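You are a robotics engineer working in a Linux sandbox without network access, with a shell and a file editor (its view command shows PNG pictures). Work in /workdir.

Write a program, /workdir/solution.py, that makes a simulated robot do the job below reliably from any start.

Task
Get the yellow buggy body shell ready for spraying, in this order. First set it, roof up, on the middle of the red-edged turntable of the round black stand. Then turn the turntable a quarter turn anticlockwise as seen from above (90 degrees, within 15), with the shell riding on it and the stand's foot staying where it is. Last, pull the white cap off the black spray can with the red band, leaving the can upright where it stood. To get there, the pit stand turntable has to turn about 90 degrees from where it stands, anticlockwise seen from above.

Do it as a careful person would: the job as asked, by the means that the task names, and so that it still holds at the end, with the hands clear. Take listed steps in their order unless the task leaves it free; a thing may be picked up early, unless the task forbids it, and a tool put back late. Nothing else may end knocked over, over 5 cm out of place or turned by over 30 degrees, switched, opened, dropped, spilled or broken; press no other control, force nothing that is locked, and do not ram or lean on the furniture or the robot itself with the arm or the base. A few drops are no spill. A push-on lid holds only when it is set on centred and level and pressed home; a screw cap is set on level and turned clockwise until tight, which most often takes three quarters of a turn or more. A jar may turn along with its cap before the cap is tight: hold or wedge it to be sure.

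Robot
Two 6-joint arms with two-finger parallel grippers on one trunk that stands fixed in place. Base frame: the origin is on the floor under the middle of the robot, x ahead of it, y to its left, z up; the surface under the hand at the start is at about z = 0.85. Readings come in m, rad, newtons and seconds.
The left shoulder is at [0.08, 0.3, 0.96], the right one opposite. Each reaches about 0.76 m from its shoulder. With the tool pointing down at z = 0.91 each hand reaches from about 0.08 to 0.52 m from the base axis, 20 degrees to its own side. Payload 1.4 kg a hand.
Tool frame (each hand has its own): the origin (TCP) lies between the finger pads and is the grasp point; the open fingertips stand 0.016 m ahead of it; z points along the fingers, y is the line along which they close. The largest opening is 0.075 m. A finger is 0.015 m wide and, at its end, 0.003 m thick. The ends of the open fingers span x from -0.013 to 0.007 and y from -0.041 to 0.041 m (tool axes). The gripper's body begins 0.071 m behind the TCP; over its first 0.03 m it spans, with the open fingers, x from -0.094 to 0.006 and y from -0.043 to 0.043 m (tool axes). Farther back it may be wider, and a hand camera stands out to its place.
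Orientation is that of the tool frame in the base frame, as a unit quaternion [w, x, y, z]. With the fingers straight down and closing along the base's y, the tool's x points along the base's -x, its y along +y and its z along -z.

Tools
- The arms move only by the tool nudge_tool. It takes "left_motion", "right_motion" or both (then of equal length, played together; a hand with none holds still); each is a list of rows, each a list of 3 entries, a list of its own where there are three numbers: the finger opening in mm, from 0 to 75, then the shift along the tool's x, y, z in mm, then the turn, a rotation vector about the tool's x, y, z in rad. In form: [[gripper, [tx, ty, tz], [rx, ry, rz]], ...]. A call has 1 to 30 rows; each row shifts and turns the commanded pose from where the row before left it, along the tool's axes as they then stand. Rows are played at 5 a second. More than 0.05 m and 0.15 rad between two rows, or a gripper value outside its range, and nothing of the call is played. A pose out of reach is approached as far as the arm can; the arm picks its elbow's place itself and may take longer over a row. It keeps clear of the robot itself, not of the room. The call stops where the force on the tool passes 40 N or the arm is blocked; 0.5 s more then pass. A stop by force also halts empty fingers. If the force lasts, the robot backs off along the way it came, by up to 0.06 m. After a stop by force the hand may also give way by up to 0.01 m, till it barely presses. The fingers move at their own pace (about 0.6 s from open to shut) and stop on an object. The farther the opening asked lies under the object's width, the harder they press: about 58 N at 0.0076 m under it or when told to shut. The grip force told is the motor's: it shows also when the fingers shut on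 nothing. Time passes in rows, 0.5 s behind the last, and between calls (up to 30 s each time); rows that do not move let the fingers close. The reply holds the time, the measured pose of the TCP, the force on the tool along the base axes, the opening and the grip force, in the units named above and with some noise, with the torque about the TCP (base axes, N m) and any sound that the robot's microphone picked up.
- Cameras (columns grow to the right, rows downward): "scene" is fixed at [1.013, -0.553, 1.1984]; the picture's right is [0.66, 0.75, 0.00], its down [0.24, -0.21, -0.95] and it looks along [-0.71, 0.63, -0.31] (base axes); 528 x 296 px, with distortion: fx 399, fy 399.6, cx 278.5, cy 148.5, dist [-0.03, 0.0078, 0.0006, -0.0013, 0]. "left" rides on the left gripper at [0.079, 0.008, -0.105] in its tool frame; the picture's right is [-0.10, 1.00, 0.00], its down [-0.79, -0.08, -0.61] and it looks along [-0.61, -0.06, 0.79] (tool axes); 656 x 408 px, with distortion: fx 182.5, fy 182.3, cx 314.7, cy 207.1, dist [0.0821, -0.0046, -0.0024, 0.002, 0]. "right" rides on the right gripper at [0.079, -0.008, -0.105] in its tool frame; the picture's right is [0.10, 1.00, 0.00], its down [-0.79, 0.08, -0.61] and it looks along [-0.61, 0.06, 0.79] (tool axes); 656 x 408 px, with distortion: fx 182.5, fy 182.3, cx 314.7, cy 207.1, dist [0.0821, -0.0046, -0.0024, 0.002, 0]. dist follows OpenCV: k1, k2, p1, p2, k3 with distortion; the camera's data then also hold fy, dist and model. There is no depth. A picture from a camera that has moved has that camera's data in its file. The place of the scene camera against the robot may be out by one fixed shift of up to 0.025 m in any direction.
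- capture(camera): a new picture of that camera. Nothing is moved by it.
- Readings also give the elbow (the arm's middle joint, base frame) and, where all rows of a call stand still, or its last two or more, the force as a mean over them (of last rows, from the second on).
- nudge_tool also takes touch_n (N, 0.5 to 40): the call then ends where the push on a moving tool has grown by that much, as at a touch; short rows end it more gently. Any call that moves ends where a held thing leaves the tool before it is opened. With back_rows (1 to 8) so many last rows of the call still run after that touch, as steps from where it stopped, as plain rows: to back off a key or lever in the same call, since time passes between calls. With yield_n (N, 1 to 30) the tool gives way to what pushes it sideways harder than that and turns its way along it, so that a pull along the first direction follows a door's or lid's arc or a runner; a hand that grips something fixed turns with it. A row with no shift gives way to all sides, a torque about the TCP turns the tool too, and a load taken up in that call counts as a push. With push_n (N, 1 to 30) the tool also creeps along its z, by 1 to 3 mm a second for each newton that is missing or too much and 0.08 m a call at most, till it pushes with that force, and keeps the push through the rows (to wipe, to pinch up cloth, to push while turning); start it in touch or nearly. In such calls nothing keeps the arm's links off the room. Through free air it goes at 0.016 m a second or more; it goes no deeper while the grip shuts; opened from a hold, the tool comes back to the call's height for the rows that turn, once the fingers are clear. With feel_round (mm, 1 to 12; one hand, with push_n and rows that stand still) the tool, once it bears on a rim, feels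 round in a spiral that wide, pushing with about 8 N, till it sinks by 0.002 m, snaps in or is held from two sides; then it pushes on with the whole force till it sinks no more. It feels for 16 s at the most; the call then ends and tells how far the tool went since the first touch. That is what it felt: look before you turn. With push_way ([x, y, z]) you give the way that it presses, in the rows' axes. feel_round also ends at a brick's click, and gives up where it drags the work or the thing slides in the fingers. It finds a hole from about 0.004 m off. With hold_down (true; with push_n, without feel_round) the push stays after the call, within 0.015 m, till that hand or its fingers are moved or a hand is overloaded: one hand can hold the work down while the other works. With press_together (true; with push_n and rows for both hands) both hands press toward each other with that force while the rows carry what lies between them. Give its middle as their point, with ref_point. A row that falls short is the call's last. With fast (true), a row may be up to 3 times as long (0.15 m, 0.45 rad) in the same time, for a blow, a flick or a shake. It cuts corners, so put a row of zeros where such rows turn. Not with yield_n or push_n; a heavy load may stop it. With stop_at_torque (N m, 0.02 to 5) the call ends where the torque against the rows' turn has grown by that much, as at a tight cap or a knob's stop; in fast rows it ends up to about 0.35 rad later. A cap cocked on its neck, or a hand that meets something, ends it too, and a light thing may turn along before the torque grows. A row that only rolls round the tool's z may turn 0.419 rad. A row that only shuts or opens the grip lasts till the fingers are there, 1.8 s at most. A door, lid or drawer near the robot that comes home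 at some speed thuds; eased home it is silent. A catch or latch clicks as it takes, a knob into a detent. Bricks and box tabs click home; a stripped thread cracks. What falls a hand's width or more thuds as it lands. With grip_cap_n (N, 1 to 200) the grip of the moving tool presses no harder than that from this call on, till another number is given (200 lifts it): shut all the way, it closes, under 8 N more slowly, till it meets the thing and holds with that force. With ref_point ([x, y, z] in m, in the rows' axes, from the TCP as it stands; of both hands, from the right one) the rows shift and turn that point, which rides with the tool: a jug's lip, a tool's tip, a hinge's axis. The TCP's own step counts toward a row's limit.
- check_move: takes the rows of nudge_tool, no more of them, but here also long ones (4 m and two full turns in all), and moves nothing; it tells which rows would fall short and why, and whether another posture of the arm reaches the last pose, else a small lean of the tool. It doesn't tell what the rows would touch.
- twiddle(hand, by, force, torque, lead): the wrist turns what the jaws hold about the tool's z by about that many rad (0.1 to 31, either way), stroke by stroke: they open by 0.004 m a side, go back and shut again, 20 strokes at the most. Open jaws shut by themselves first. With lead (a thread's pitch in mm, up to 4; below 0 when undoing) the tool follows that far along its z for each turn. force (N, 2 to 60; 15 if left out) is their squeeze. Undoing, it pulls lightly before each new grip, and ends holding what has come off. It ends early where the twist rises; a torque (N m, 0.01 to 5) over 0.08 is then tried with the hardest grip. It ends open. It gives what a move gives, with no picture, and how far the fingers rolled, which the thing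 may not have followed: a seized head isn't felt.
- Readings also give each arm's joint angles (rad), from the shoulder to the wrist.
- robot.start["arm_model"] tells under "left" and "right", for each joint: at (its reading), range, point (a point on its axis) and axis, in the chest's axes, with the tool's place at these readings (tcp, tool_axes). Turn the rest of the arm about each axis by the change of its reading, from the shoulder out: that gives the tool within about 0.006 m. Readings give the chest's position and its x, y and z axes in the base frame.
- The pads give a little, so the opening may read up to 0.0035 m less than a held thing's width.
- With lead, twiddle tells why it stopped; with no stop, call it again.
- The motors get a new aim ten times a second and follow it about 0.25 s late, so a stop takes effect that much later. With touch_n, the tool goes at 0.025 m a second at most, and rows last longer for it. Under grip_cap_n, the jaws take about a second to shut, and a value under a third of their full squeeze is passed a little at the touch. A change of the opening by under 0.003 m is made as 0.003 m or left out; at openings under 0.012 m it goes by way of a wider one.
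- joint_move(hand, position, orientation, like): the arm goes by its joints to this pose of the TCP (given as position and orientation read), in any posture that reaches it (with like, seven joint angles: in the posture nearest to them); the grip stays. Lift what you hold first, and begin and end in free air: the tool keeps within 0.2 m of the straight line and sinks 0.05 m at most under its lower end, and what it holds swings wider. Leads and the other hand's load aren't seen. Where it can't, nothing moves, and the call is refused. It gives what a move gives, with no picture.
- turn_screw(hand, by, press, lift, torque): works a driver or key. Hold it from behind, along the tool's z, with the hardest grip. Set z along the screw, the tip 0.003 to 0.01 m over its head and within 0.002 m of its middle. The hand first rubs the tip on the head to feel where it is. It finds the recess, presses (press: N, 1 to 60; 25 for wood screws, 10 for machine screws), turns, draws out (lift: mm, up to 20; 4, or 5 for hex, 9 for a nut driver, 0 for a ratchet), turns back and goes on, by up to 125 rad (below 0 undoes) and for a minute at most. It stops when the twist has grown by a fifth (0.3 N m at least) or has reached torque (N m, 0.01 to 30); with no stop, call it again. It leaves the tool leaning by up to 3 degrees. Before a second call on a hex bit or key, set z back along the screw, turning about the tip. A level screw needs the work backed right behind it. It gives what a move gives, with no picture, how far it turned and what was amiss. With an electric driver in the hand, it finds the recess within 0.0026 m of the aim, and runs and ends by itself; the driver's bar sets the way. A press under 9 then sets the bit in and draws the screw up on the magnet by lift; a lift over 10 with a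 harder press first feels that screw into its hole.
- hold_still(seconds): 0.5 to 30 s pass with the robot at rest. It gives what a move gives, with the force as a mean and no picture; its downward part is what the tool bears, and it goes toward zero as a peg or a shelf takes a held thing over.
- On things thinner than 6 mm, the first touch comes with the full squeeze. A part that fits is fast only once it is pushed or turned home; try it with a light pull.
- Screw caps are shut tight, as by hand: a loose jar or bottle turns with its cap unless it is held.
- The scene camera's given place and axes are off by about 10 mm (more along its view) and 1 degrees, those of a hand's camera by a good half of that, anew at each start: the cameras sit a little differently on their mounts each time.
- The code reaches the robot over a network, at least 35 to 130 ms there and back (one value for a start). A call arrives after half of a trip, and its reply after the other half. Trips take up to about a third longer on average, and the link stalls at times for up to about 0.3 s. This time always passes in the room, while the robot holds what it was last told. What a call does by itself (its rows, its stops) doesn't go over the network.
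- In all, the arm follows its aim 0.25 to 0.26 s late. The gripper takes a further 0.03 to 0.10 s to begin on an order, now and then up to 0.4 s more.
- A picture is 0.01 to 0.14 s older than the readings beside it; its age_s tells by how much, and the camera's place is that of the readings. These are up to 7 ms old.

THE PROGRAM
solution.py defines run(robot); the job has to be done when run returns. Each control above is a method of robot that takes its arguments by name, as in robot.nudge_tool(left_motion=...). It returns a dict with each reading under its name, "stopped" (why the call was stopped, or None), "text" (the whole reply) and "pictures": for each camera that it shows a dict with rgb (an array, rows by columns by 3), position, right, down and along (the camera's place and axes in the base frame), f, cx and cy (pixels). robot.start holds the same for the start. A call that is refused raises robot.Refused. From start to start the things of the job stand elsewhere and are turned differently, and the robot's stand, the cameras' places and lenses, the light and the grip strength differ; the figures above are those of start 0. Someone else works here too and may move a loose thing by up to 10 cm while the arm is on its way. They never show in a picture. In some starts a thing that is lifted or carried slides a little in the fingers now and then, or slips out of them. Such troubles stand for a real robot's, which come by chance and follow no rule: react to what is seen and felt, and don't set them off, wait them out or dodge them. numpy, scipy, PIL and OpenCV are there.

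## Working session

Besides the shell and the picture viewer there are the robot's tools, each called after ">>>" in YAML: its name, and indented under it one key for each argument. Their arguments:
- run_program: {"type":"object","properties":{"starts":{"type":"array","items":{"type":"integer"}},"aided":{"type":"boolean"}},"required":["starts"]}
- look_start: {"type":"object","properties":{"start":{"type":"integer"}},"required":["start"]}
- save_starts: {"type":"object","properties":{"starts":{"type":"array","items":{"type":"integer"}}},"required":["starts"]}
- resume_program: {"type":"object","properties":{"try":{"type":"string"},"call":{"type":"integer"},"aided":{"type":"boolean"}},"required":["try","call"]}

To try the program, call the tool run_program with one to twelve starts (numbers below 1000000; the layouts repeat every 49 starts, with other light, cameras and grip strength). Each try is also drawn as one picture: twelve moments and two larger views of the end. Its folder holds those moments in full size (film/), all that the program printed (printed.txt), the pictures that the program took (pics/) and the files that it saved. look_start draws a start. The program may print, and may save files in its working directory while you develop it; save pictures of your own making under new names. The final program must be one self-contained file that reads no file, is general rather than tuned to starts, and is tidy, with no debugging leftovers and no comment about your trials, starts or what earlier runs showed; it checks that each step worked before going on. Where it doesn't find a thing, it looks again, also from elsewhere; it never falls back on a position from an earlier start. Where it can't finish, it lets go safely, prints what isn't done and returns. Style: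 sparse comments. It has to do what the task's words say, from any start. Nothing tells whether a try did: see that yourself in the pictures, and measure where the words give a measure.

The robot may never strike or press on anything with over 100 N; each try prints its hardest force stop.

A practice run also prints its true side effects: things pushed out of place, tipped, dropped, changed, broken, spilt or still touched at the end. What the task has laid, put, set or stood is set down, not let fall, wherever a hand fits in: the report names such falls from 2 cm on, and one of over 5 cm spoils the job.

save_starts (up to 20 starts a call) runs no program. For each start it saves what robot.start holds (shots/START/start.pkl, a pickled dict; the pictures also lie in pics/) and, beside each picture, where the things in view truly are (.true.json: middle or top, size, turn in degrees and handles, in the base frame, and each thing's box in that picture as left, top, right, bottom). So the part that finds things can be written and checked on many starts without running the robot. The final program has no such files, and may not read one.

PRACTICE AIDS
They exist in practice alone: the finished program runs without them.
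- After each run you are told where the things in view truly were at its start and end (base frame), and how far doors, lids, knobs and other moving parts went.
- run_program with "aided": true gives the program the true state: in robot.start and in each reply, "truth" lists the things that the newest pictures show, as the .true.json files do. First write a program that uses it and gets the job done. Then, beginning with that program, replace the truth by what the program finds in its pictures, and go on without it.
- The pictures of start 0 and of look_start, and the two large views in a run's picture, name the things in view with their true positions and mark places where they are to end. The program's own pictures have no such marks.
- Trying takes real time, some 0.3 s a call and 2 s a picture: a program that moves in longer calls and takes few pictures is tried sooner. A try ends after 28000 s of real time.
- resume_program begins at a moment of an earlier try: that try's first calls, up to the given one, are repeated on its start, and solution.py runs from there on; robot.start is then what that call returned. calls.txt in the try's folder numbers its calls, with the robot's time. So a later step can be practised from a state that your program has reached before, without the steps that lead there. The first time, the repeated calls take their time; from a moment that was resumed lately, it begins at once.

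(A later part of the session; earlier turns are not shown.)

```bash
cd /workdir && cat dev/arm.py dev/plan.py dev/dbg.py dev/sv.py dev/base.py mk.sh
```

```text
class Failed(Exception):
    pass


def read_pose(reply, side):
    w, x, y, z = reply[side + "_orientation"]
    return frame(Rotation.from_quat([x, y, z, w]).as_matrix(), reply[side + "_position"])


def between(A, B, u):
    return frame(A[:3, :3] @ rot(u * rotvec(A[:3, :3].T @ B[:3, :3])), A[:3, 3] + u * (B[:3, 3] - A[:3, 3]))


def apart(A, B):
    return np.linalg.norm(A[:3, 3] - B[:3, 3]), np.linalg.norm(rotvec(A[:3, :3].T @ B[:3, :3]))


def spaced(A, B, step, turn):
    d, a = apart(A, B)
    n = max(1, int(np.ceil(max(d / step, a / turn) - 1e-6)))
    return [between(A, B, i / n) for i in range(1, n + 1)]


def aim(p, tilt, heading):
    """Tool pose at p, leaning outward from straight down by tilt toward heading."""
    s, c = np.sin(tilt), np.cos(tilt)
    return frame(rotz(heading) @ np.array([[-c, 0, s], [0, 1, 0], [-s, 0, -c]]), p)


def tilt_of(T):
    return np.arccos(-T[2, 2])


def heading_of(T):
    return np.arctan2(-T[0, 1], T[1, 1])


def backed(T, distance):
    return shifted(T, -distance * T[:3, 2])


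def raised(T, height):
    return shifted(T, height * UP)


class Arm:
    """One arm. Its poses are true ones: the readings, put right by what its camera last saw of the mat."""

    def __init__(self, robot, side, latest):
        self.robot, self.side, self.latest, self.other = robot, side, latest, None
        start = robot.start
        self.kin = Kinematics(start["arm_model"][side], frame(np.array(start["chest axes"]).T, start["chest position"]))
        self.command = self.reading()
        self.grip = min(75.0, 1000 * self.opening() + 1)
        self.turn_error, self.shift_error = np.eye(3), np.zeros(3)
        self.lens = View(start["pictures"][side])
        self.given_mount = inv(self.reading()) @ self.lens.pose
        self.shots = []
        self.sight(self.lens)

    def reading(self):
        return read_pose(self.latest, self.side)

    def opening(self):
        return self.latest[self.side + "_opening"]

    def force(self):
        return np.array(self.latest[self.side + "_force"])

    def pose(self):
        T = self.reading()
        return frame(self.turn_error @ T[:3, :3], T[:3, 3] + self.shift_error)

    def as_read(self, T):
        return frame(self.turn_error.T @ T[:3, :3], T[:3, 3] - self.shift_error)

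    def as_true(self, T):
        return frame(self.turn_error @ T[:3, :3], T[:3, 3] + self.shift_error)

    def room(self, T):
        return self.kin.solve(self.as_read(T))[1]

    def outward(self, p):
        return np.arctan2(*(p - self.kin.base)[1::-1])

    def balls(self, T, opening):
        return np.vstack([hand_balls(T, opening), arm_balls(self.kin.links(self.kin.solve(self.as_read(T))[0])[0] + self.shift_error)])

    def hidden(self, opening):
        return cv2.dilate(paint(self.lens, hand_parts(opening), self.mount), np.ones((7, 7)))

    def sight(self, view, calibrate=True):
        if calibrate and len(self.shots) < 6:
            self.shots.append((view, self.opening()))
            self.mount = fit_mount(self.shots, self.given_mount)[0]
        camera, area = level(view, self.pose() @ self.mount)
        if area > 0.02:
            T, R = camera @ inv(self.mount), self.reading()
            self.turn_error, self.shift_error[2] = T[:3, :3] @ R[:3, :3].T, T[2, 3] - R[2, 3]
        return Sight(view, self.pose() @ self.mount, self.hidden(self.opening()), area > 0.02)

    def look(self, calibrate=False):
        return self.sight(View(self.robot.capture(camera=self.side)["pictures"][self.side]), calibrate)

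    def send(self, commands, step=0.02, turn=0.08, rest=0, **options):
        """Moves the commanded pose through these poses; gives the reason if the arm was stopped."""
        poses = [self.command]
        for T in commands:
            poses += spaced(poses[-1], T, step, turn)
        steps = [inv(A) @ B for A, B in zip(poses, poses[1:])] + [np.eye(4)] * rest
        rows = [[float(self.grip), (1000 * D[:3, 3]).tolist(), rotvec(D[:3, :3]).tolist()] for D in steps]
        self.command = poses[-1]
        for i in range(0, len(rows), 30):
            self.latest.update(self.robot.nudge_tool(**{self.side + "_motion": rows[i:i + 30]}, **options))
            if self.latest["stopped"]:
                self.command, self.other.command = self.reading(), self.other.reading()
                break
        return self.latest["stopped"]

    def go(self, *path, **options):
        return self.send([self.as_read(T) for T in path], **options)

    def push_on(self, *path, **options):
        """Like go, but keeps the lead that the command has over the hand, as soft joints need."""
        R = self.reading()
        lead_p, lead_R = self.command[:3, 3] - R[:3, 3], self.command[:3, :3] @ R[:3, :3].T
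        return self.send([frame(lead_R @ G[:3, :3], G[:3, 3] + lead_p) for G in map(self.as_read, path)], **options)

    def settle(self, T, within=0.0015, tries=4):
        for _ in range(tries):
            d, a = apart(self.pose(), T)
            if d < within and a < 0.02 or self.push_on(T, step=0.008):
                break
        return apart(self.pose(), T)[0]

    def fingers(self, width, rest=2, **options):
        self.grip = width
        self.send([], rest=rest, **options)
        return self.opening()
OPEN, HOVER, QUARTER = 0.075, 0.04, np.pi / 2
ASIDE = [(0.04, 0), (0.04, 0.05), (0.09, 0.02), (0.09, 0.1), (0.03, 0.16), (0.15, 0.08), (0.15, 0.2), (0.22, 0.16)]


def leg(arm, A, B):
    """Poses from A to B: on the straight line if that is within reach, or else joint by joint."""
    path = spaced(A, B, 0.025, 0.1)
    least = min(0, arm.room(A), arm.room(B))
    if min(map(arm.room, path)) < least - 1e-6:
        a, b = (arm.kin.solve(arm.as_read(T))[0] for T in (A, B))
        path = [arm.as_true(arm.kin.tool(a + (b - a) * u)) for u in np.linspace(0, 1, 2 * len(path) + 1)[1:-1]] + [B]
    return path


def route(bench, arm, goal, load=None, space=0.025):
    """The shortest of some ways to the goal that keeps the arm and its load (name, pose in the hand) clear."""
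    start, other = arm.pose(), arm.other.balls(arm.other.pose(), arm.other.opening())

    def gap(T):
        balls = arm.balls(T, arm.opening())
        if load:
            balls = np.vstack([balls, outline(load[0], T @ load[1])])
        return min(bench.gap(balls, **({load[0]: None} if load else {})), ball_gap(balls, other))

    def aside(T, up, back):
        return shifted(T, up * UP - back * rotz(arm.outward(T[:3, 3]))[:, 0])

    def length(A, B):
        return np.dot(apart(A, B), [1, 0.08])

    ends = [(T, gap(T) - 0.003) for T in (start, goal)]
    slack = lambda T: gap(T) - min(space, *(g + 0.25 * length(T, E) for E, g in ends))
    outs, ins = ([E] + [T for T in (backed(E, 0.08), *(aside(E, *a) for a in ASIDE)) if arm.room(T) > 0.02 and slack(T) > -0.01]
                 for E in (start, goal))
    best = (-np.inf, None)
    for A, B in sorted(product(outs, ins), key=lambda v: length(start, v[0]) + length(*v) + length(v[1], goal)):
        path = leg(arm, start, A) + leg(arm, A, B) + leg(arm, B, goal)
        worst = 0
        for T in path:
            worst = min(worst, slack(T))
            if worst <= best[0]:
                break
        best = max(best, (worst, path), key=lambda t: t[0])
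        if worst >= 0:
            break
    if best[0] < -0.012:
        raise Failed(f"the {arm.side} arm finds no free way")
    return best[1]


def vantages(bench, arm, names, heading=None, tilt=0.7):
    """Poses from which the hand's camera has the whole of these things in view, best first."""
    P = np.vstack([apply(bench.things[name], OUTLINES[name]) for name in names])
    centre, hidden = (P.max(0) + P.min(0)) / 2, cv2.dilate(arm.hidden(OPEN), np.ones((21, 21)))
    outward = arm.outward(centre)
    other = arm.other.balls(arm.other.pose(), OPEN)
    found = []
    for side, lean, dip in product(np.radians(range(-60, 61, 20)), (0.3, 0.5, 0.7, 0.9, 1.1), (0.2, 0.3, 0.4, 0.5)):
        T = aim(np.zeros(3), lean, outward + side)
        for far in (0.2, 0.225, 0.25, 0.28, 0.32, 0.37, 0.43):
            V = shifted(T, centre - far * aim(centre, lean + dip, outward + side)[:3, 2] - apply(T, arm.mount[:3, 3]))
            px = arm.lens.project(P, V @ arm.mount)
            if not arm.lens.inside(px, 16).all() or sample(hidden, px).mean() > 0.03 or arm.room(V) < 0.1:
                continue
            balls, eye = arm.balls(V, OPEN), apply(V, arm.mount[:3, 3])
            lines = np.vstack([strung([*eye, 0], [*p, 0], 0.03) for p in P[::5]])
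            if min(bench.gap(balls), ball_gap(balls, other)) > 0.035 and eye[2] > TABLE + 0.11:
                blocked = bench.things_gap(lines, **dict.fromkeys(names)) < 0.005
                off = abs(side if heading is None else wrap(outward + side - heading))
                found.append((far + 0.06 * off + 0.05 * abs(lean - tilt) + 0.15 * blocked, V))
                break
    return [V for _, V in sorted(found, key=lambda t: t[0])]


# The shut fingers where they cross the turntable's edge: distance ahead of the TCP and half thickness.
BLADE = np.array([[0.0125, 0.0015], [0.01, 0.002], [0.007, 0.0025], [0.004, 0.003], [0.001, 0.004], [-0.005, 0.006]])
PUSH_Z = TABLE + 0.046


def pushing(P, corner, way, tilt, heading, slack=0.0):
    """Pose of the shut hand that touches the turntable P by a corner, so as to turn it this way round."""
    long_side = corner[0] * corner[1] * way < 0
    a = np.arctan2(corner[1], corner[0]) + yaw(P) - way * np.radians(np.arange(0, 45, 0.5))
    ahead = rotz(heading)[:, 0]
    tcp = P[:3, 3] * [1, 1, 0] + UP * PUSH_Z - BLADE[0, 0] * ahead
    tcp = tcp + ((0.058 if long_side else 0.0605) + slack) * np.column_stack([np.cos(a), np.sin(a), 0 * a])
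    free = (from_plate(apply(inv(P), tcp[:, None] + BLADE[:, :1] * ahead)) - BLADE[:, 1]).min(1) >= min(slack, 0.007) - 0.0005
    return aim(tcp[free.argmax()], tilt, heading) if free.any() else None


def plan_push(bench, arm, P, S, angle, short_side=4.0):
    """Cost and poses of the best push that turns the turntable P, with the shell S on it, by this angle."""
    way, riding = np.sign(angle), inv(P) @ S
    stages = [P @ frame(rotz(a)) for a in np.linspace(0, angle, int(abs(angle) / 0.27) + 2)]
    headings = arm.outward(P[:3, 3]) + np.radians(np.arange(-75, 76, 15))
    swerve = abs(headings[:, None] - headings)
    swerve = np.where(swerve < 0.3, 0.3 * swerve, np.inf)
    best = (np.inf, None)
    for corner, tilt in product(product([-PLATE[0], PLATE[0]], [-PLATE[1], PLATE[1]]), (0.75, 0.9, 1.05)):
        handicap = 0 if corner[0] * corner[1] * way < 0 else short_side
        if from_shell(apply(inv(riding), [[*corner, PAD_Z]]))[0] < 0.007 or handicap >= best[0]:
            continue

        def price(T, Q, reach=0.02):
            if T is None or arm.room(T) < reach:
                return np.inf
            gap = bench.gap(arm.balls(T, 0), stand=None, foot=Q, shell=Q @ riding)
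            return np.exp(2 - gap / 0.004) + 0.1 / (1 + 10 * arm.room(T)) if gap > 0.002 else np.inf

        entry = [pushing(P, corner, way, tilt, h, 0.01) for h in headings]
        total = np.array([price(T, P) + (0 if T is None else price(raised(T, HOVER), P, 0)) for T in entry])
        total += handicap + 40 * max(tilt - 0.85, 0) ** 2
        paths = [[T] for T in entry]
        for k, Q in enumerate(stages):
            turning = total + (swerve if k else np.where(swerve == 0, 0, np.inf))
            total, before = turning.min(1), turning.argmin(1)
            poses = [pushing(Q, corner, way, tilt, h) if t < best[0] else None for h, t in zip(headings, total)]
            total = total + [price(T, Q) for T in poses]
            paths = [paths[i] + [T] for i, T in zip(before, poses)]
        leave = [pushing(Q, corner, way, tilt, h, 0.01) if t < best[0] else None for h, t in zip(headings, total)]
        total = total + [price(T, Q) + (0 if T is None else price(raised(T, HOVER), Q, 0)) for T in leave]
        if total.min() < best[0]:
            best = (total.min(), paths[total.argmin()] + [leave[total.argmin()]])
    return best


GRIP_PLACE, BALANCE = -0.012, 0.007
HOLD_TILTS = (0.15, 0.25, 0.35, 0.45, 0.55, 0.65, 0.75, 0.85, 0.92, 0.98, 1.04, 1.09)


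def shell_hold(tilt, heading, roll=0.0):
    return frame(rot([roll, 0, 0]), [GRIP_PLACE, 0, 0.044 + 0.012 * abs(roll)]) @ aim(np.zeros(3), tilt, heading)


def margin(bench, arm, path, **changes):
    """The less of the open hand's clearance and of its reach to spare, along these poses."""
    room = min(map(arm.room, path))
    return room if room < 0 else min(0.1 * room, *(bench.gap(arm.balls(T, OPEN), **changes) for T in path))


def descent(G, height=HOVER):
    return [raised(G, height), raised(G, height / 2), G]


def shell_holds(bench, arm, S, skew=0.0, roll=0.0, steepest=1.1):
    """The holds by the cabin that the hand can take on the shell where it lies."""
    holds = [shell_hold(tilt, end + skew, roll) for tilt in HOLD_TILTS if tilt <= steepest for end in (0, np.pi)]
    return [H for H in holds if margin(bench, arm, descent(S @ H), shell=None if skew or roll else S) > 0.004]


def sweep(S, P, angle):
    """Where the shell S passes while the turntable P turns by this angle, and a little more."""
    turns = np.linspace(-0.1 * np.sign(angle), angle + 0.12 * np.sign(angle), 24)
    return np.vstack([outline("shell", P @ frame(rotz(a)) @ inv(P) @ S) for a in turns])


def resting_places(bench, arm, P, angle):
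    """Poses for the shell on the turntable P from which it can be turned by this angle, each with a cost.

    The hollow shell stands on its rim and is heavy at the tail, so it has to lie across the pad and a little forward.
    """
    places = []
    for a in np.radians(np.add.outer([0, 180], np.arange(40, 141, 10)).ravel()):
        S = P @ lying([0, 0, a], PAD_Z) @ frame(p=[BALANCE, 0, 0])
        gap = bench.things_gap(sweep(S, P, angle), shell=None, stand=None)
        if gap > 0.008:
            slant = 10 * max(abs(np.cos(a)) - 0.3, 0) ** 2
            places.append((slant + np.exp(3 - gap / 0.004) + plan_push(bench, arm, P, S, angle, np.inf)[0], S))
    return [(cost, S) for cost, S in places if np.isfinite(cost)]


def plan_carry(bench, arm, S, places):
    """The hold on the shell and its pose on the turntable, or None if no one hold serves for both places."""
    best = (np.inf, None)
    for H, (cost, D) in product(shell_holds(bench, arm, S), places):
        cost += 3 * (tilt_of(H) - 0.7) ** 2 + 0.2 * abs(wrap(yaw(D) - yaw(S)))
        if cost < best[0]:
            spare = margin(bench, arm, descent(D @ H), shell=D)
            cost += 0.15 / min(arm.room(S @ H), arm.room(D @ H)) + np.exp(2 - spare / 0.003) if spare > 0.004 else np.inf
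            best = min(best, (cost, (H, D)), key=lambda t: t[0])
    return best[1]


def plan_drag(bench, arm, S, places):
    """Hand poses that pinch the shell, askew if need be, and slide it over bare mat to where it can be carried from."""
    depth, pivot = bench.free_depth("shell"), frame(p=[GRIP_PLACE, 0, 0])
< truncated lines 326-331 >
... 0.1 * slant(M) + 2 * max(across(M, frame(p=arm.kin.base)) - 0.55, 0))
    served = {}
    for skew, roll in sorted(product(np.radians(range(-40, 41, 10)), (0, -0.15, 0.15, -0.3, 0.3)), key=lambda g: g[0] ** 2 + 12 * g[1] ** 2):
        A = S @ pivot @ frame(rotz(skew)) @ inv(pivot)
        holds = [inv(A) @ S @ H for H in shell_holds(bench, arm, S, skew, roll, 0.92) if arm.room(S @ H) > 0.08]
        if not holds or not is_free(spaced(S, A, 0.01, 0.1)):
            continue
        for k, M in enumerate(ends[:150]):
            via = frame(A[:3, :3], M[:3, 3])
            path = spaced(A, via, 0.015, 0.15) + spaced(via, M, 0.015, 0.15)
            if served.get(k, True) and is_free(path):
                spare = lambda H: margin(bench, arm, descent(M @ H) + [T @ H for T in path], shell=None)
                H = max(holds, key=spare)
                if spare(H) > 0.004:
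                    served[k] = plan_carry(bench, arm, M, places)
                    if served[k]:
                        return [T @ H for T in (A, via, M)]
    return None


def plan_shell(bench, right, left):
    """A plan to carry the shell to the turntable and None, or None and one to slide it first; None if there is neither."""
    S, P = bench.things["shell"], bench.things["stand"]
    for pusher in (right, left):
        places = resting_places(bench, pusher, P, QUARTER)
        carry = plan_carry(bench, right, S, places)
        drag = plan_drag(bench, right, S, places) if places and not carry and S[2, 3] == TABLE else None
        if carry or drag:
            return carry, drag
    return None


def turning_room(bench, right, left, D, angle):
    """Balls that fill the room needed to turn the turntable, with the shell at D, by this angle."""
    P = bench.things["stand"]
    for arm in (right, left):
        path = plan_push(bench, arm, P, D, angle)[1]
        if path:
            return np.vstack([sweep(D, P, angle)] + [arm.balls(T, 0) for T in path])
    return None


BODY_HOLD, CAP_HOLD, STANDOFF = 0.112, 0.181, 0.08


def approach(G):
    return [backed(G, STANDOFF), backed(G, STANDOFF / 2), G]


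def can_holds(bench, arm, C, *others):
    """Level holds on the can's body that also serve at its other places, each with its margin."""
    holds = [backed(aim(UP * BODY_HOLD, 1.55, arm.outward(C[:3, 3]) + a), 0.003) for a in np.radians(range(-80, 31, 8))]
    spare = [min(margin(bench, arm, approach(T @ H) + [raised(T @ H, 0.02)], can=None) for T in (C, *others)) for H in holds]
    return [(m, H) for m, H in zip(spare, holds) if m > 0.006]


def plan_uncap(bench, left, right, C, home, steepest=1.5):
    """Holds on the can at C, on its body for the left hand and on its cap for the right; or None."""
    if right.room(aim(C[:3, 3] + UP * CAP_HOLD, steepest, right.outward(C[:3, 3]))) < 0.1:
        return None
    bodies = [(m, G, left.balls(C @ G, OPEN)) for m, G in can_holds(bench, left, C, home)]
    best = (np.inf, None)
    for tilt, a in product(np.arange(0.9, steepest + 0.01, 0.1), np.radians(range(-30, 61, 10))):
        H = aim(UP * CAP_HOLD, tilt, right.outward(C[:3, 3]) + a)
        path = approach(C @ H) + [raised(C @ H, 0.04)]
        spare = margin(bench, right, path, can=None)
        if spare > 0.006:
            balls = np.vstack([right.balls(T, OPEN) for T in path[1:3]])
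            for m, G, holder in bodies:
                gap = ball_gap(balls, holder)
                cost = 4 * max(tilt - 1, 0) ** 2 + sum(np.exp(1 - g / 0.008) for g in (gap, spare, m))
                best = min(best, (cost if gap > 0.004 else np.inf, (G, H)), key=lambda t: t[0])
    return best[1]


def can_shifts(bench, C):
    """Places near the can, nearest first, that it can be moved to over bare mat."""
    depth = bench.free_depth("can")
    steps = np.arange(-0.135, 0.136, 0.015)
    for d in sorted(product(steps, steps, [0]), key=np.linalg.norm)[1:]:
        M = shifted(C, d)
        path = spaced(C, M, 0.01, 1)
        if all(depth(T[None, :3, 3])[0] > CAN_RADIUS + 0.004 for T in path) and bench.things_gap(outline("can", M), can=None) > 0.03:
            yield M


CAP_DOWN_TILT = 0.95


def plan_cap_place(bench, arm, height):
    """The hand's pose that sets the cap, held at this height over its rim, on the nearest roomy patch of mat."""
    spots = bench.cells[::8, ::8].reshape(-1, 3)
    free, front = bench.free_depth(), bench.x[bench.bare.any(1)].min(initial=1)
    depth = free(spots)
    cost = np.linalg.norm((spots - arm.pose()[:3, 3])[:, :2], axis=1) - 6 * np.minimum(depth, 0.075)
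    for i in np.argsort(cost):
        if depth[i] > CAN_RADIUS + 0.012:
            for a in (0, -0.35, 0.35, -0.7, 0.7):
                T = aim(spots[i] + UP * height, CAP_DOWN_TILT, arm.outward(spots[i]) + a)
                behind = T[:3, 3] - np.outer(np.arange(0.04, 0.17, 0.02), unit(T[:3, 2] * [1, 1, 0]))
                on_mat = behind[behind[:, 0] > front + 0.03]
                if (free(on_mat) > 0.02).all() and min(map(arm.room, descent(T, 0.07))) > 0.1 and \
                        min(bench.things_gap(arm.balls(U, OPEN)) for U in descent(T, 0.07)) > 0.03:
                    return T
    raise Failed("no free place for the cap")
import pickle, time
np.set_printoptions(precision=4, suppress=True, linewidth=200)
_LOG = open('log.txt', 'w')
_SIGHTS, _TRUTH, PUSHLOG, _LAST = [], {}, False, [None]
def say(*a):
    print(*a, file=_LOG); _LOG.flush()
def st(A, tag=''):
    say(tag, A.side, 't', A.latest['time_s'], 'p', A.pose()[:3, 3], 'lead', ((A.command[:3, 3] - A.reading()[:3, 3]) * 1000).round(1), 'F', A.force(), 'op', A.opening(), A.latest['stopped'] or '')
def _note_truth(r):
    for a in r.get('truth', []): _TRUTH[a['name']] = a
def _look(self, calibrate=False):
    r = self.robot.capture(camera=self.side); _note_truth(r)
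    s = self.sight(View(r['pictures'][self.side]), calibrate)
    import re
    _SIGHTS.append(dict(side=self.side, pose=s.pose, levelled=s.levelled, mount=self.mount, opening=self.opening(), reading=self.reading(), truth=dict(_TRUTH), t=self.latest['time_s']))
    pickle.dump(_SIGHTS, open('sights.pkl', 'wb')); _LOG.write(f'#{len(_SIGHTS) - 1} ')
    _LAST[0] = s
    return s
Arm.look = _look
def _tr(name):
    if name == 'shell' and 'buggy body shell' in _TRUTH:
        t = _TRUTH['buggy body shell']; return np.array(t['centre']), t['yaw'] - 90, t['tilt']
    if name == 'stand' and 'pit stand turntable' in _TRUTH:
        t = _TRUTH['pit stand turntable']; return np.array(t['centre']), t['now'], 0
    if name == 'can' and 'red spray paint can' in _TRUTH:
        t = _TRUTH['red spray paint can']; return np.array(t['centre']), 0, t['tilt']
def dbg_spot(job, name, T):
    t = _tr(name)
    if T is None: say('  spot', name, 'MISS')
    else: say('  spot', name, T[:3, 3].round(4), round(np.degrees(yaw(T)), 1), '' if t is None else f'| err {(1000 * (T[:2, 3] - t[0][:2])).round(1)} {np.degrees(wrap(yaw(T) - np.radians(t[1]))):.1f} tilt {t[2]}')
def _aided(job): return 'truth' in job.robot.start
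_HELD = {}
def dbg_held(job, tag, H):
    arm = job.right; s = job.look(arm) if tag == 'pinched' else _LAST[0]; S = arm.pose() @ inv(H)
    if tag == 'pinched': F, share = fit_shell(s, S, (12, 8, 6, 4, 3), [0.003, 0.003, 0.001, 0.02, 0.02, 0.02]); _HELD[0] = inv(S) @ F
    else: F, share = fit_shell(s, S @ _HELD[0], (16, 10, 6, 4, 3), [0.004, 0.004, 0.004, 0.08, 0.08, 0.08])
    D = inv(S) @ F; t = _tr('shell')
    say('  held', tag, 'op', arm.opening(), 'share', round(share, 2), (1000 * D[:3, 3]).round(1), np.degrees(rotvec(D[:3, :3])).round(1), '' if t is None else f'| true {(1000 * (apply(inv(S), t[0]) - [0, 0, .022])).round(1)} tilt {t[2]} yaw {np.degrees(wrap(np.radians(t[1]) - yaw(S))):.1f}')
def dbg_offset(job):
    a, b = _tr('shell'), _tr('stand')
    if a and b: say('TRUE OFFSET', (1000 * rotz(-np.radians(a[1])) @ (b[0] - a[0]))[:2].round(1), 'rel', round((a[1] - b[1]) % 180), 'tilt', a[2])
def dbg_push(job, arm, T):
    say('  push err', (1000 * (arm.pose() - T)[:3, 3]).round(1), 'F', arm.force(), 'finger at', np.degrees(np.arctan2(*(T - job.things['stand'])[1::-1, 3])).round(1))
    if _aided(job) and PUSHLOG: _note_truth(job.robot.capture(camera='scene')); say('      plate', _tr('stand')[:2])
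def dbg_can(job):
    if _aided(job):
        _note_truth(job.robot.capture(camera='scene'))
        say('  truth', [(_TRUTH[n]['centre'], _TRUTH[n]['tilt']) for n in ('red spray paint can', 'lid') if n in _TRUTH])
_DUMPS = [0]
def dbg_dump(job):
    _DUMPS[0] += 1; say('DUMP', _DUMPS[0])
    z = {a.side: {k: a.__dict__[k] for k in ('turn_error', 'shift_error', 'mount', 'command')} for a in (job.left, job.right)}
    z.update(bench={k: job.bench.__dict__[k] for k in ('things', 'eyes', 'bare', 'left_end')}, latest={k: v for k, v in job.left.latest.items() if k != 'pictures'}, can_home=job.can_home)
    pickle.dump(z, open(f'dump_{_DUMPS[0]}.pkl', 'wb'))
exec(open('dev/base.py').read())
run,name=sys.argv[1:3]; Z=sights(run); ks=[int(a) for a in sys.argv[3:]]; ims=[]
for k in ks:
    si=Z[k]
    try: sets=[si.project(apply(true_pose(si,n),OUTLINES[n])) for n in name.split(',') if n!='-']
    except KeyError: sets=[]
    ims.append(whole(si,sets))
mont(ims,2 if len(ks)<7 else 3,labels=ks,w=780 if len(ks)<7 else 560)
import sys,pickle,json,glob,os,time
import numpy as np, cv2
from copy import copy
from functools import partial
from itertools import product
from scipy.spatial.distance import cdist
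from scipy.ndimage import gaussian_filter1d, binary_fill_holes
from scipy.spatial import cKDTree
sys.path.insert(0,'/workdir')
from mont import mont
for _f in ["kin","cam","weave","edges","hand","body","things","arm","bench","plan"]: exec(open(f'/workdir/dev/{_f}.py').read())
np.set_printoptions(precision=4,suppress=True,linewidth=200)
def start(i): return pickle.load(open(f'/workdir/shots/{i}/start.pkl','rb'))
def things(i):
    T={}
    for c in ['scene','left','right']:
        for t in json.load(open(f'/workdir/shots/{i}/pics/000_{c}.true.json'))['things']: T.setdefault(t['name'],t)
    return T
def loadpic(f):
    d=json.load(open(f[:-4]+'.json')); d['rgb']=cv2.imread(f)[...,::-1].copy(); return d
def top(v,c,half=0.15,res=0.0005,z=0.85,pose=None):
    g=np.arange(-half,half,res); Y,X=np.meshgrid(c[1]-g,c[0]-g)
    return sample(v.rgb,v.project(np.dstack([X,Y,0*X+z]),pose))[...,::-1].copy()
def pose_of(r, side):
    w, x, y, z = r[side + "_orientation"]
    return frame(Rotation.from_quat([x, y, z, w]).as_matrix(), r[side + "_position"])
def nominal(side):
    s=1 if side=='left' else -1
    return frame(Rotation.from_matrix(np.array([[-0.098*s,-0.7872,-0.6088],[0.9952,-0.0775*s,-0.0605*s],[0,-0.6118,0.791]])).as_matrix(),[0.079,0.008*s,-0.105])
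def things(i):
    T={}
    for c in ['scene','left','right']:
        for t in json.load(open(f'/workdir/shots/{i}/pics/000_{c}.true.json'))['things']: T.setdefault(t['name'],t)
    T.setdefault('pit stand',{'centre':T['pit stand top']['top']})
    return T
def overlay(v,sets,size=(520,400),pad=24,gamma=0.7,focus=None):
    q=np.vstack(sets) if focus is None else focus; q=q[v.inside(q,-30)]; c=(q.max(0)+q.min(0))/2; s=min(np.array(size)/(np.ptp(q,axis=0)+pad)); h=np.array(size)/2
    im=cv2.warpAffine((255*(v.rgb[...,::-1]/255.)**gamma).astype(np.uint8),np.array([[s,0,h[0]-s*c[0]],[0,s,h[1]-s*c[1]]]),size,flags=cv2.INTER_CUBIC)
    for k,px in enumerate(sets):
        for u in (px-c)*s+h: cv2.circle(im,tuple(int(round(a)) for a in u),1,[(0,255,0),(255,255,0),(255,0,255),(0,255,255),(255,0,0)][k%5],-1)
    return im[::-1,::-1].copy()
class Fake:
    def __init__(s,i): s.start=start(i)
def world(i):
    r=Fake(i); latest=dict(r.start); L=Arm(r,'left',latest); R=Arm(r,'right',latest); L.other,R.other=R,L
    for A in (L,R): A.turn_error=np.eye(3); A.shift_error=np.zeros(3)
    t=things(i); B=Bench(); st=t['pit stand']['centre']
    B.things['stand']=lying([*st[:2],0],TABLE); B.things['can']=lying([*t['red spray paint can']['centre'][:2],0],TABLE)
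    B.things['shell']=lying([*t['buggy body shell']['centre'][:2],np.radians(t['buggy body shell']['yaw']-90)],TABLE); B.left_end=st[1]+.39
    X,Y=B.cells[...,0]-st[0],B.cells[...,1]-st[1]
    rect=lambda x0,x1,y0,y1:(X>x0)&(X<x1)&(Y>y0)&(Y<y1)
    B.bare=rect(-.175,.3,-.65,.39)&~rect(.135,1,-.5,-.27)&~rect(.09,.16,-.04,.15)&~rect(.13,1,.17,1)&~rect(.18,1,-.14,-.085)
    for n in B.things: B.eyes[n]=B.things[n][:3,3]+[-.18,0,.2]; B.bare&=~B.footprint(n,.006,True)
    for A in (L,R): A.latest[A.side+'_position']=[.33,A.kin.base[1],1.11]
    return B,L,R
def sights(run):
    d=glob.glob(f'/workdir/runs/{run}*')[0]; Z=pickle.load(open(d+'/sights.pkl','rb'))
    fs=[f for f in sorted(glob.glob(d+'/pics/*.png')) if 'scene' not in f and not os.path.basename(f).startswith('000')]
    class L:
        def __len__(s): return len(Z)
        def __getitem__(s,k):
            z=Z[k]; v=View(loadpic(fs[k])); si=Sight(v,z['pose'],cv2.dilate(paint(v,hand_parts(z['opening']),z['mount']),np.ones((7,7))),z['levelled']); si.z=z; return si
    return L()
def whole(si,sets=(),gamma=0.75):
    im=(255*(si.view.rgb[...,::-1]/255.)**gamma).astype(np.uint8).copy()
    for k,px in enumerate(sets):
        for u in px: cv2.circle(im,tuple(int(round(a)) for a in u),1,[(0,255,0),(255,255,0),(255,0,255),(0,255,255),(255,0,0)][k%5],-1)
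    return im[::-1,::-1].copy()
def true_pose(si,name):
    t=si.z['truth']
    if name=='shell': t=t['buggy body shell']; return lying([*t['centre'][:2],np.radians(t['yaw']-90)],t['centre'][2]-.022)
    if name=='can': t=t['red spray paint can']; return lying([*t['centre'][:2],0],t['centre'][2]-.089)
    t=t['pit stand turntable']; return lying([*t['centre'][:2],np.radians(t['now'])],TABLE)
def replay(run,i,upto=None):
    B,L,R=world(i); B.bare[:]=False; B.left_end=.3; Z=sights(run)
    for k in range(upto or len(Z)):
        si=Z[k]; B.note(si,keep=si.z['side']=='right')
    return B,L,R
def barepic(B,extra=()):
    im=np.dstack([B.bare*120]*3).astype(np.uint8)
    for n,T in B.things.items(): im[...,2][B.footprint(n,0)]=255
    for P in extra:
        for p in P: cv2.circle(im,(int((p[1]-B.y[0])/CELL),int((p[0]-B.x[0])/CELL)),1,(0,255,0),-1)
    return im[::-1,::-1].copy()
def restore(run,tag):
    d=glob.glob(f'/workdir/runs/{run}*')[0]; z=pickle.load(open(f'{d}/dump_{tag}.pkl','rb')); B,L,R=world(int(d.split('start')[1])%49)
    B.__dict__.update(z['bench']); L.latest.update(z['latest'])
    for A in (L,R): A.__dict__.update(z[A.side])
    return B,L,R,z
#!/bin/bash
cd /workdir
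{ printf 'from copy import copy\nfrom functools import partial\nfrom itertools import product\nimport cv2\nfrom scipy.spatial.distance import cdist\nfrom scipy.ndimage import binary_fill_holes, gaussian_filter1d\nfrom scipy.spatial import cKDTree\n'; for f in kin cam weave edges hand body things arm bench plan dbg "$@"; do cat dev/$f.py; printf '\n\n'; done; } > solution.py
python3 -m py_compile solution.py
```

```bash
cd /workdir && python3 dev/sv.py 022_start7 stand 6 11 16 21 && cat runs/022_start8/log.txt | cut -c1-200 | head -90
```

```text
===== the bench is not surveyed 0.0
#0 look left lev True err [ 0.1 -1.6 -1.3] [ 0.   0.  -0.6]
  spot can [0.6065 0.1612 0.8505] -0.0 | err [3.5 0.2] -0.0 tilt 0
#1 look right lev True err [ 5.1  1.  -2.2] [0.  0.  2.6]
  spot can [0.6032 0.1631 0.8522] -0.0 | err [0.2 2.1] -0.0 tilt 0
  spot stand [ 0.6203 -0.0482  0.8501] 6.2 | err [0.3 1.8] 6.2 tilt 0
  spot shell [ 0.636  -0.3245  0.85  ] -97.2 | err [5.  2.5] -0.2 tilt 0
===== the shell is not set on the turntable 16.7
#2 look right lev True err [ 4.3  2.1 -2.8] [ 0.   0.  -0.8]
  spot stand [ 0.6237 -0.0449  0.8499] -177.6 | err [3.7 5.1] -177.6 tilt 0
  spot can MISS
#3 look right lev True err [ 5.3 -0.7 -1.8] [ 0.   0.  -0.1]
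  spot shell [ 0.6345 -0.3256  0.85  ] -97.5 | err [3.5 1.4] -0.5 tilt 0
plan None drag
#4 look right lev True err [ 5.   1.4 -2.1] [0.  0.  4.1]
  spot shell [ 0.6374 -0.3216  0.8507] -97.3 | err [6.4 5.4] -0.3 tilt 0
pregrasp share 0.85 shift [-4.3  2.4  0.7] 0.1
pinched right t 40.4 p [ 0.6413 -0.3084  0.9   ] lead [-1.5 -2.8  1. ] F [-4.7  1.5 -0.1] op 0.0405 
TROUBLE a move was stopped: stopped in row 4 (right hand): the held thing left the tool; the commanded pose is now the measured one
DUMP 1
#5 look right lev True err [ 3.5  3.6 -2.6] [0.  0.  3.2]
  spot stand [ 0.6243 -0.0443  0.8493] -180.0 | err [4.3 5.7] -180.0 tilt 0
  spot can [0.6089 0.1672 0.8497] 0.0 | err [5.9 6.2] 0.0 tilt 0
#6 look right lev True err [ 4.6 -2.3 -1.2] [ 0.   0.  -3.9]
  spot shell [ 0.6264 -0.3257  0.85  ] -107.4 | err [0.4 0.3] 0.6 tilt 0
plan None drag
#7 look right lev True err [ 5.   1.3 -2.3] [0.  0.  4.2]
  spot shell [ 0.6319 -0.3212  0.8504] -107.7 | err [5.9 4.8] 0.3 tilt 0
pregrasp share 0.77 shift [-5.9  3.9  0.4] -0.3
pinched right t 72.5 p [ 0.6371 -0.3092  0.8952] lead [-1.8 -0.2 -7. ] F [ 3.4 -2.   2.9] op 0.0427 
TROUBLE a move was stopped: stopped in row 20 (right hand): the held thing left the tool; the commanded pose is now the measured one
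DUMP 2
#8 look right lev True err [ 4.6  1.3 -2.6] [ 0.   0.  -2.1]
  spot stand [ 0.6224 -0.0461  0.8499] -179.1 | err [2.4 3.9] -179.1 tilt 0
  spot can MISS
#9 look right lev True err [ 4.5 -2.5 -1.6] [ 0.   0.  -4.6]
  spot shell [ 0.6118 -0.333   0.85  ] -141.4 | err [0.8 1. ] 0.6 tilt 0
plan [  60. -129.] None
#10 look right lev True err [ 5.   1.3 -1.2] [0.  0.  5.2]
  spot shell [ 0.6165 -0.3317  0.8523] -141.5 | err [5.5 2.3] 0.5 tilt 0
pregrasp share 0.67 shift [-4.5  1.9  2.3] -0.2
pinched right t 103.8 p [ 0.6258 -0.3238  0.8916] lead [ 2.8  1.6 -3.1] F [-1.8 -0.6  0.3] op 0.0432 
#11 look right lev False err [ 5.   1.3 -1.2] [0.  0.  5.2]
  held pinched op 0.0432 share 0.13 [-0.2 -1.3 -0.3] [-0.1 -0.3 -0.1] | true [ 5.7 -1.2  1. ] tilt 0 yaw -0.5
#12 look right lev False err [ 5.   1.3 -1.2] [0.  0.  5.2]
  held beside op 0.0432 share 0.49 [-5.4 -5.5 -0.3] [ 1.8 -0.1  1.4] | true [ 8.1 -0.2  0.1] tilt 2 yaw -0.8
  spot stand [ 0.6168 -0.0392  0.8504] -179.1 | err [-3.2 10.8] -179.1 tilt 0
beside [[8, 11], [1, 5]] [-5.6  6.9]
TROUBLE the stand is no longer where it was seen
DUMP 3
#13 look right lev True err [ 4.6  1.4 -2.4] [ 0.   0.  -2.5]
  spot stand [ 0.6231 -0.0474  0.85  ] -1.3 | err [3.1 2.6] -1.3 tilt 0
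  spot can MISS
#14 look right lev True err [ 5.  -1.4 -2. ] [ 0.   0.  -2.1]
  spot shell [ 0.6111 -0.332   0.85  ] -142.2 | err [1.1 0. ] -0.2 tilt 0
plan [  60. -131.] None
#15 look right lev False err [ 5.  -1.4 -2. ] [ 0.   0.  -2.1]
  spot shell [ 0.6192 -0.331   0.848 ] -141.8 | err [9.2 1. ] 0.2 tilt 0
pregrasp share 0.56 shift [-7.   4.2 -2. ] 0.4
pinched right t 141.7 p [ 0.6265 -0.3218  0.8909] lead [ 4.1  0.3 -1.2] F [-0.8 -0.3  0.7] op 0.0377 
#16 look right lev False err [ 5.  -1.4 -2. ] [ 0.   0.  -2.1]
  held pinched op 0.0377 share 0.15 [-0.6 -3.6 -0.3] [ 0.1 -0.3  0.3] | true [ 7.1 -1.7  0. ] tilt 0 yaw -0.6
#17 look right lev True err [ 4.2  2.4 -1.3] [0. 0. 3.]
  held beside op 0.0377 share 0.33 [-0.8 -6.7 -3.9] [-1.1  3.9  1.2] | true [ 9.  -0.5 -7.6] tilt 2 yaw -1.5
  spot stand [ 0.6231 -0.0468  0.8499] -2.4 | err [3.1 3.2] -2.4 tilt 0
beside [[5, 8], [1, 2]] [0.1 0.6]
TROUBLE the stand is no longer where it was seen
DUMP 4
```

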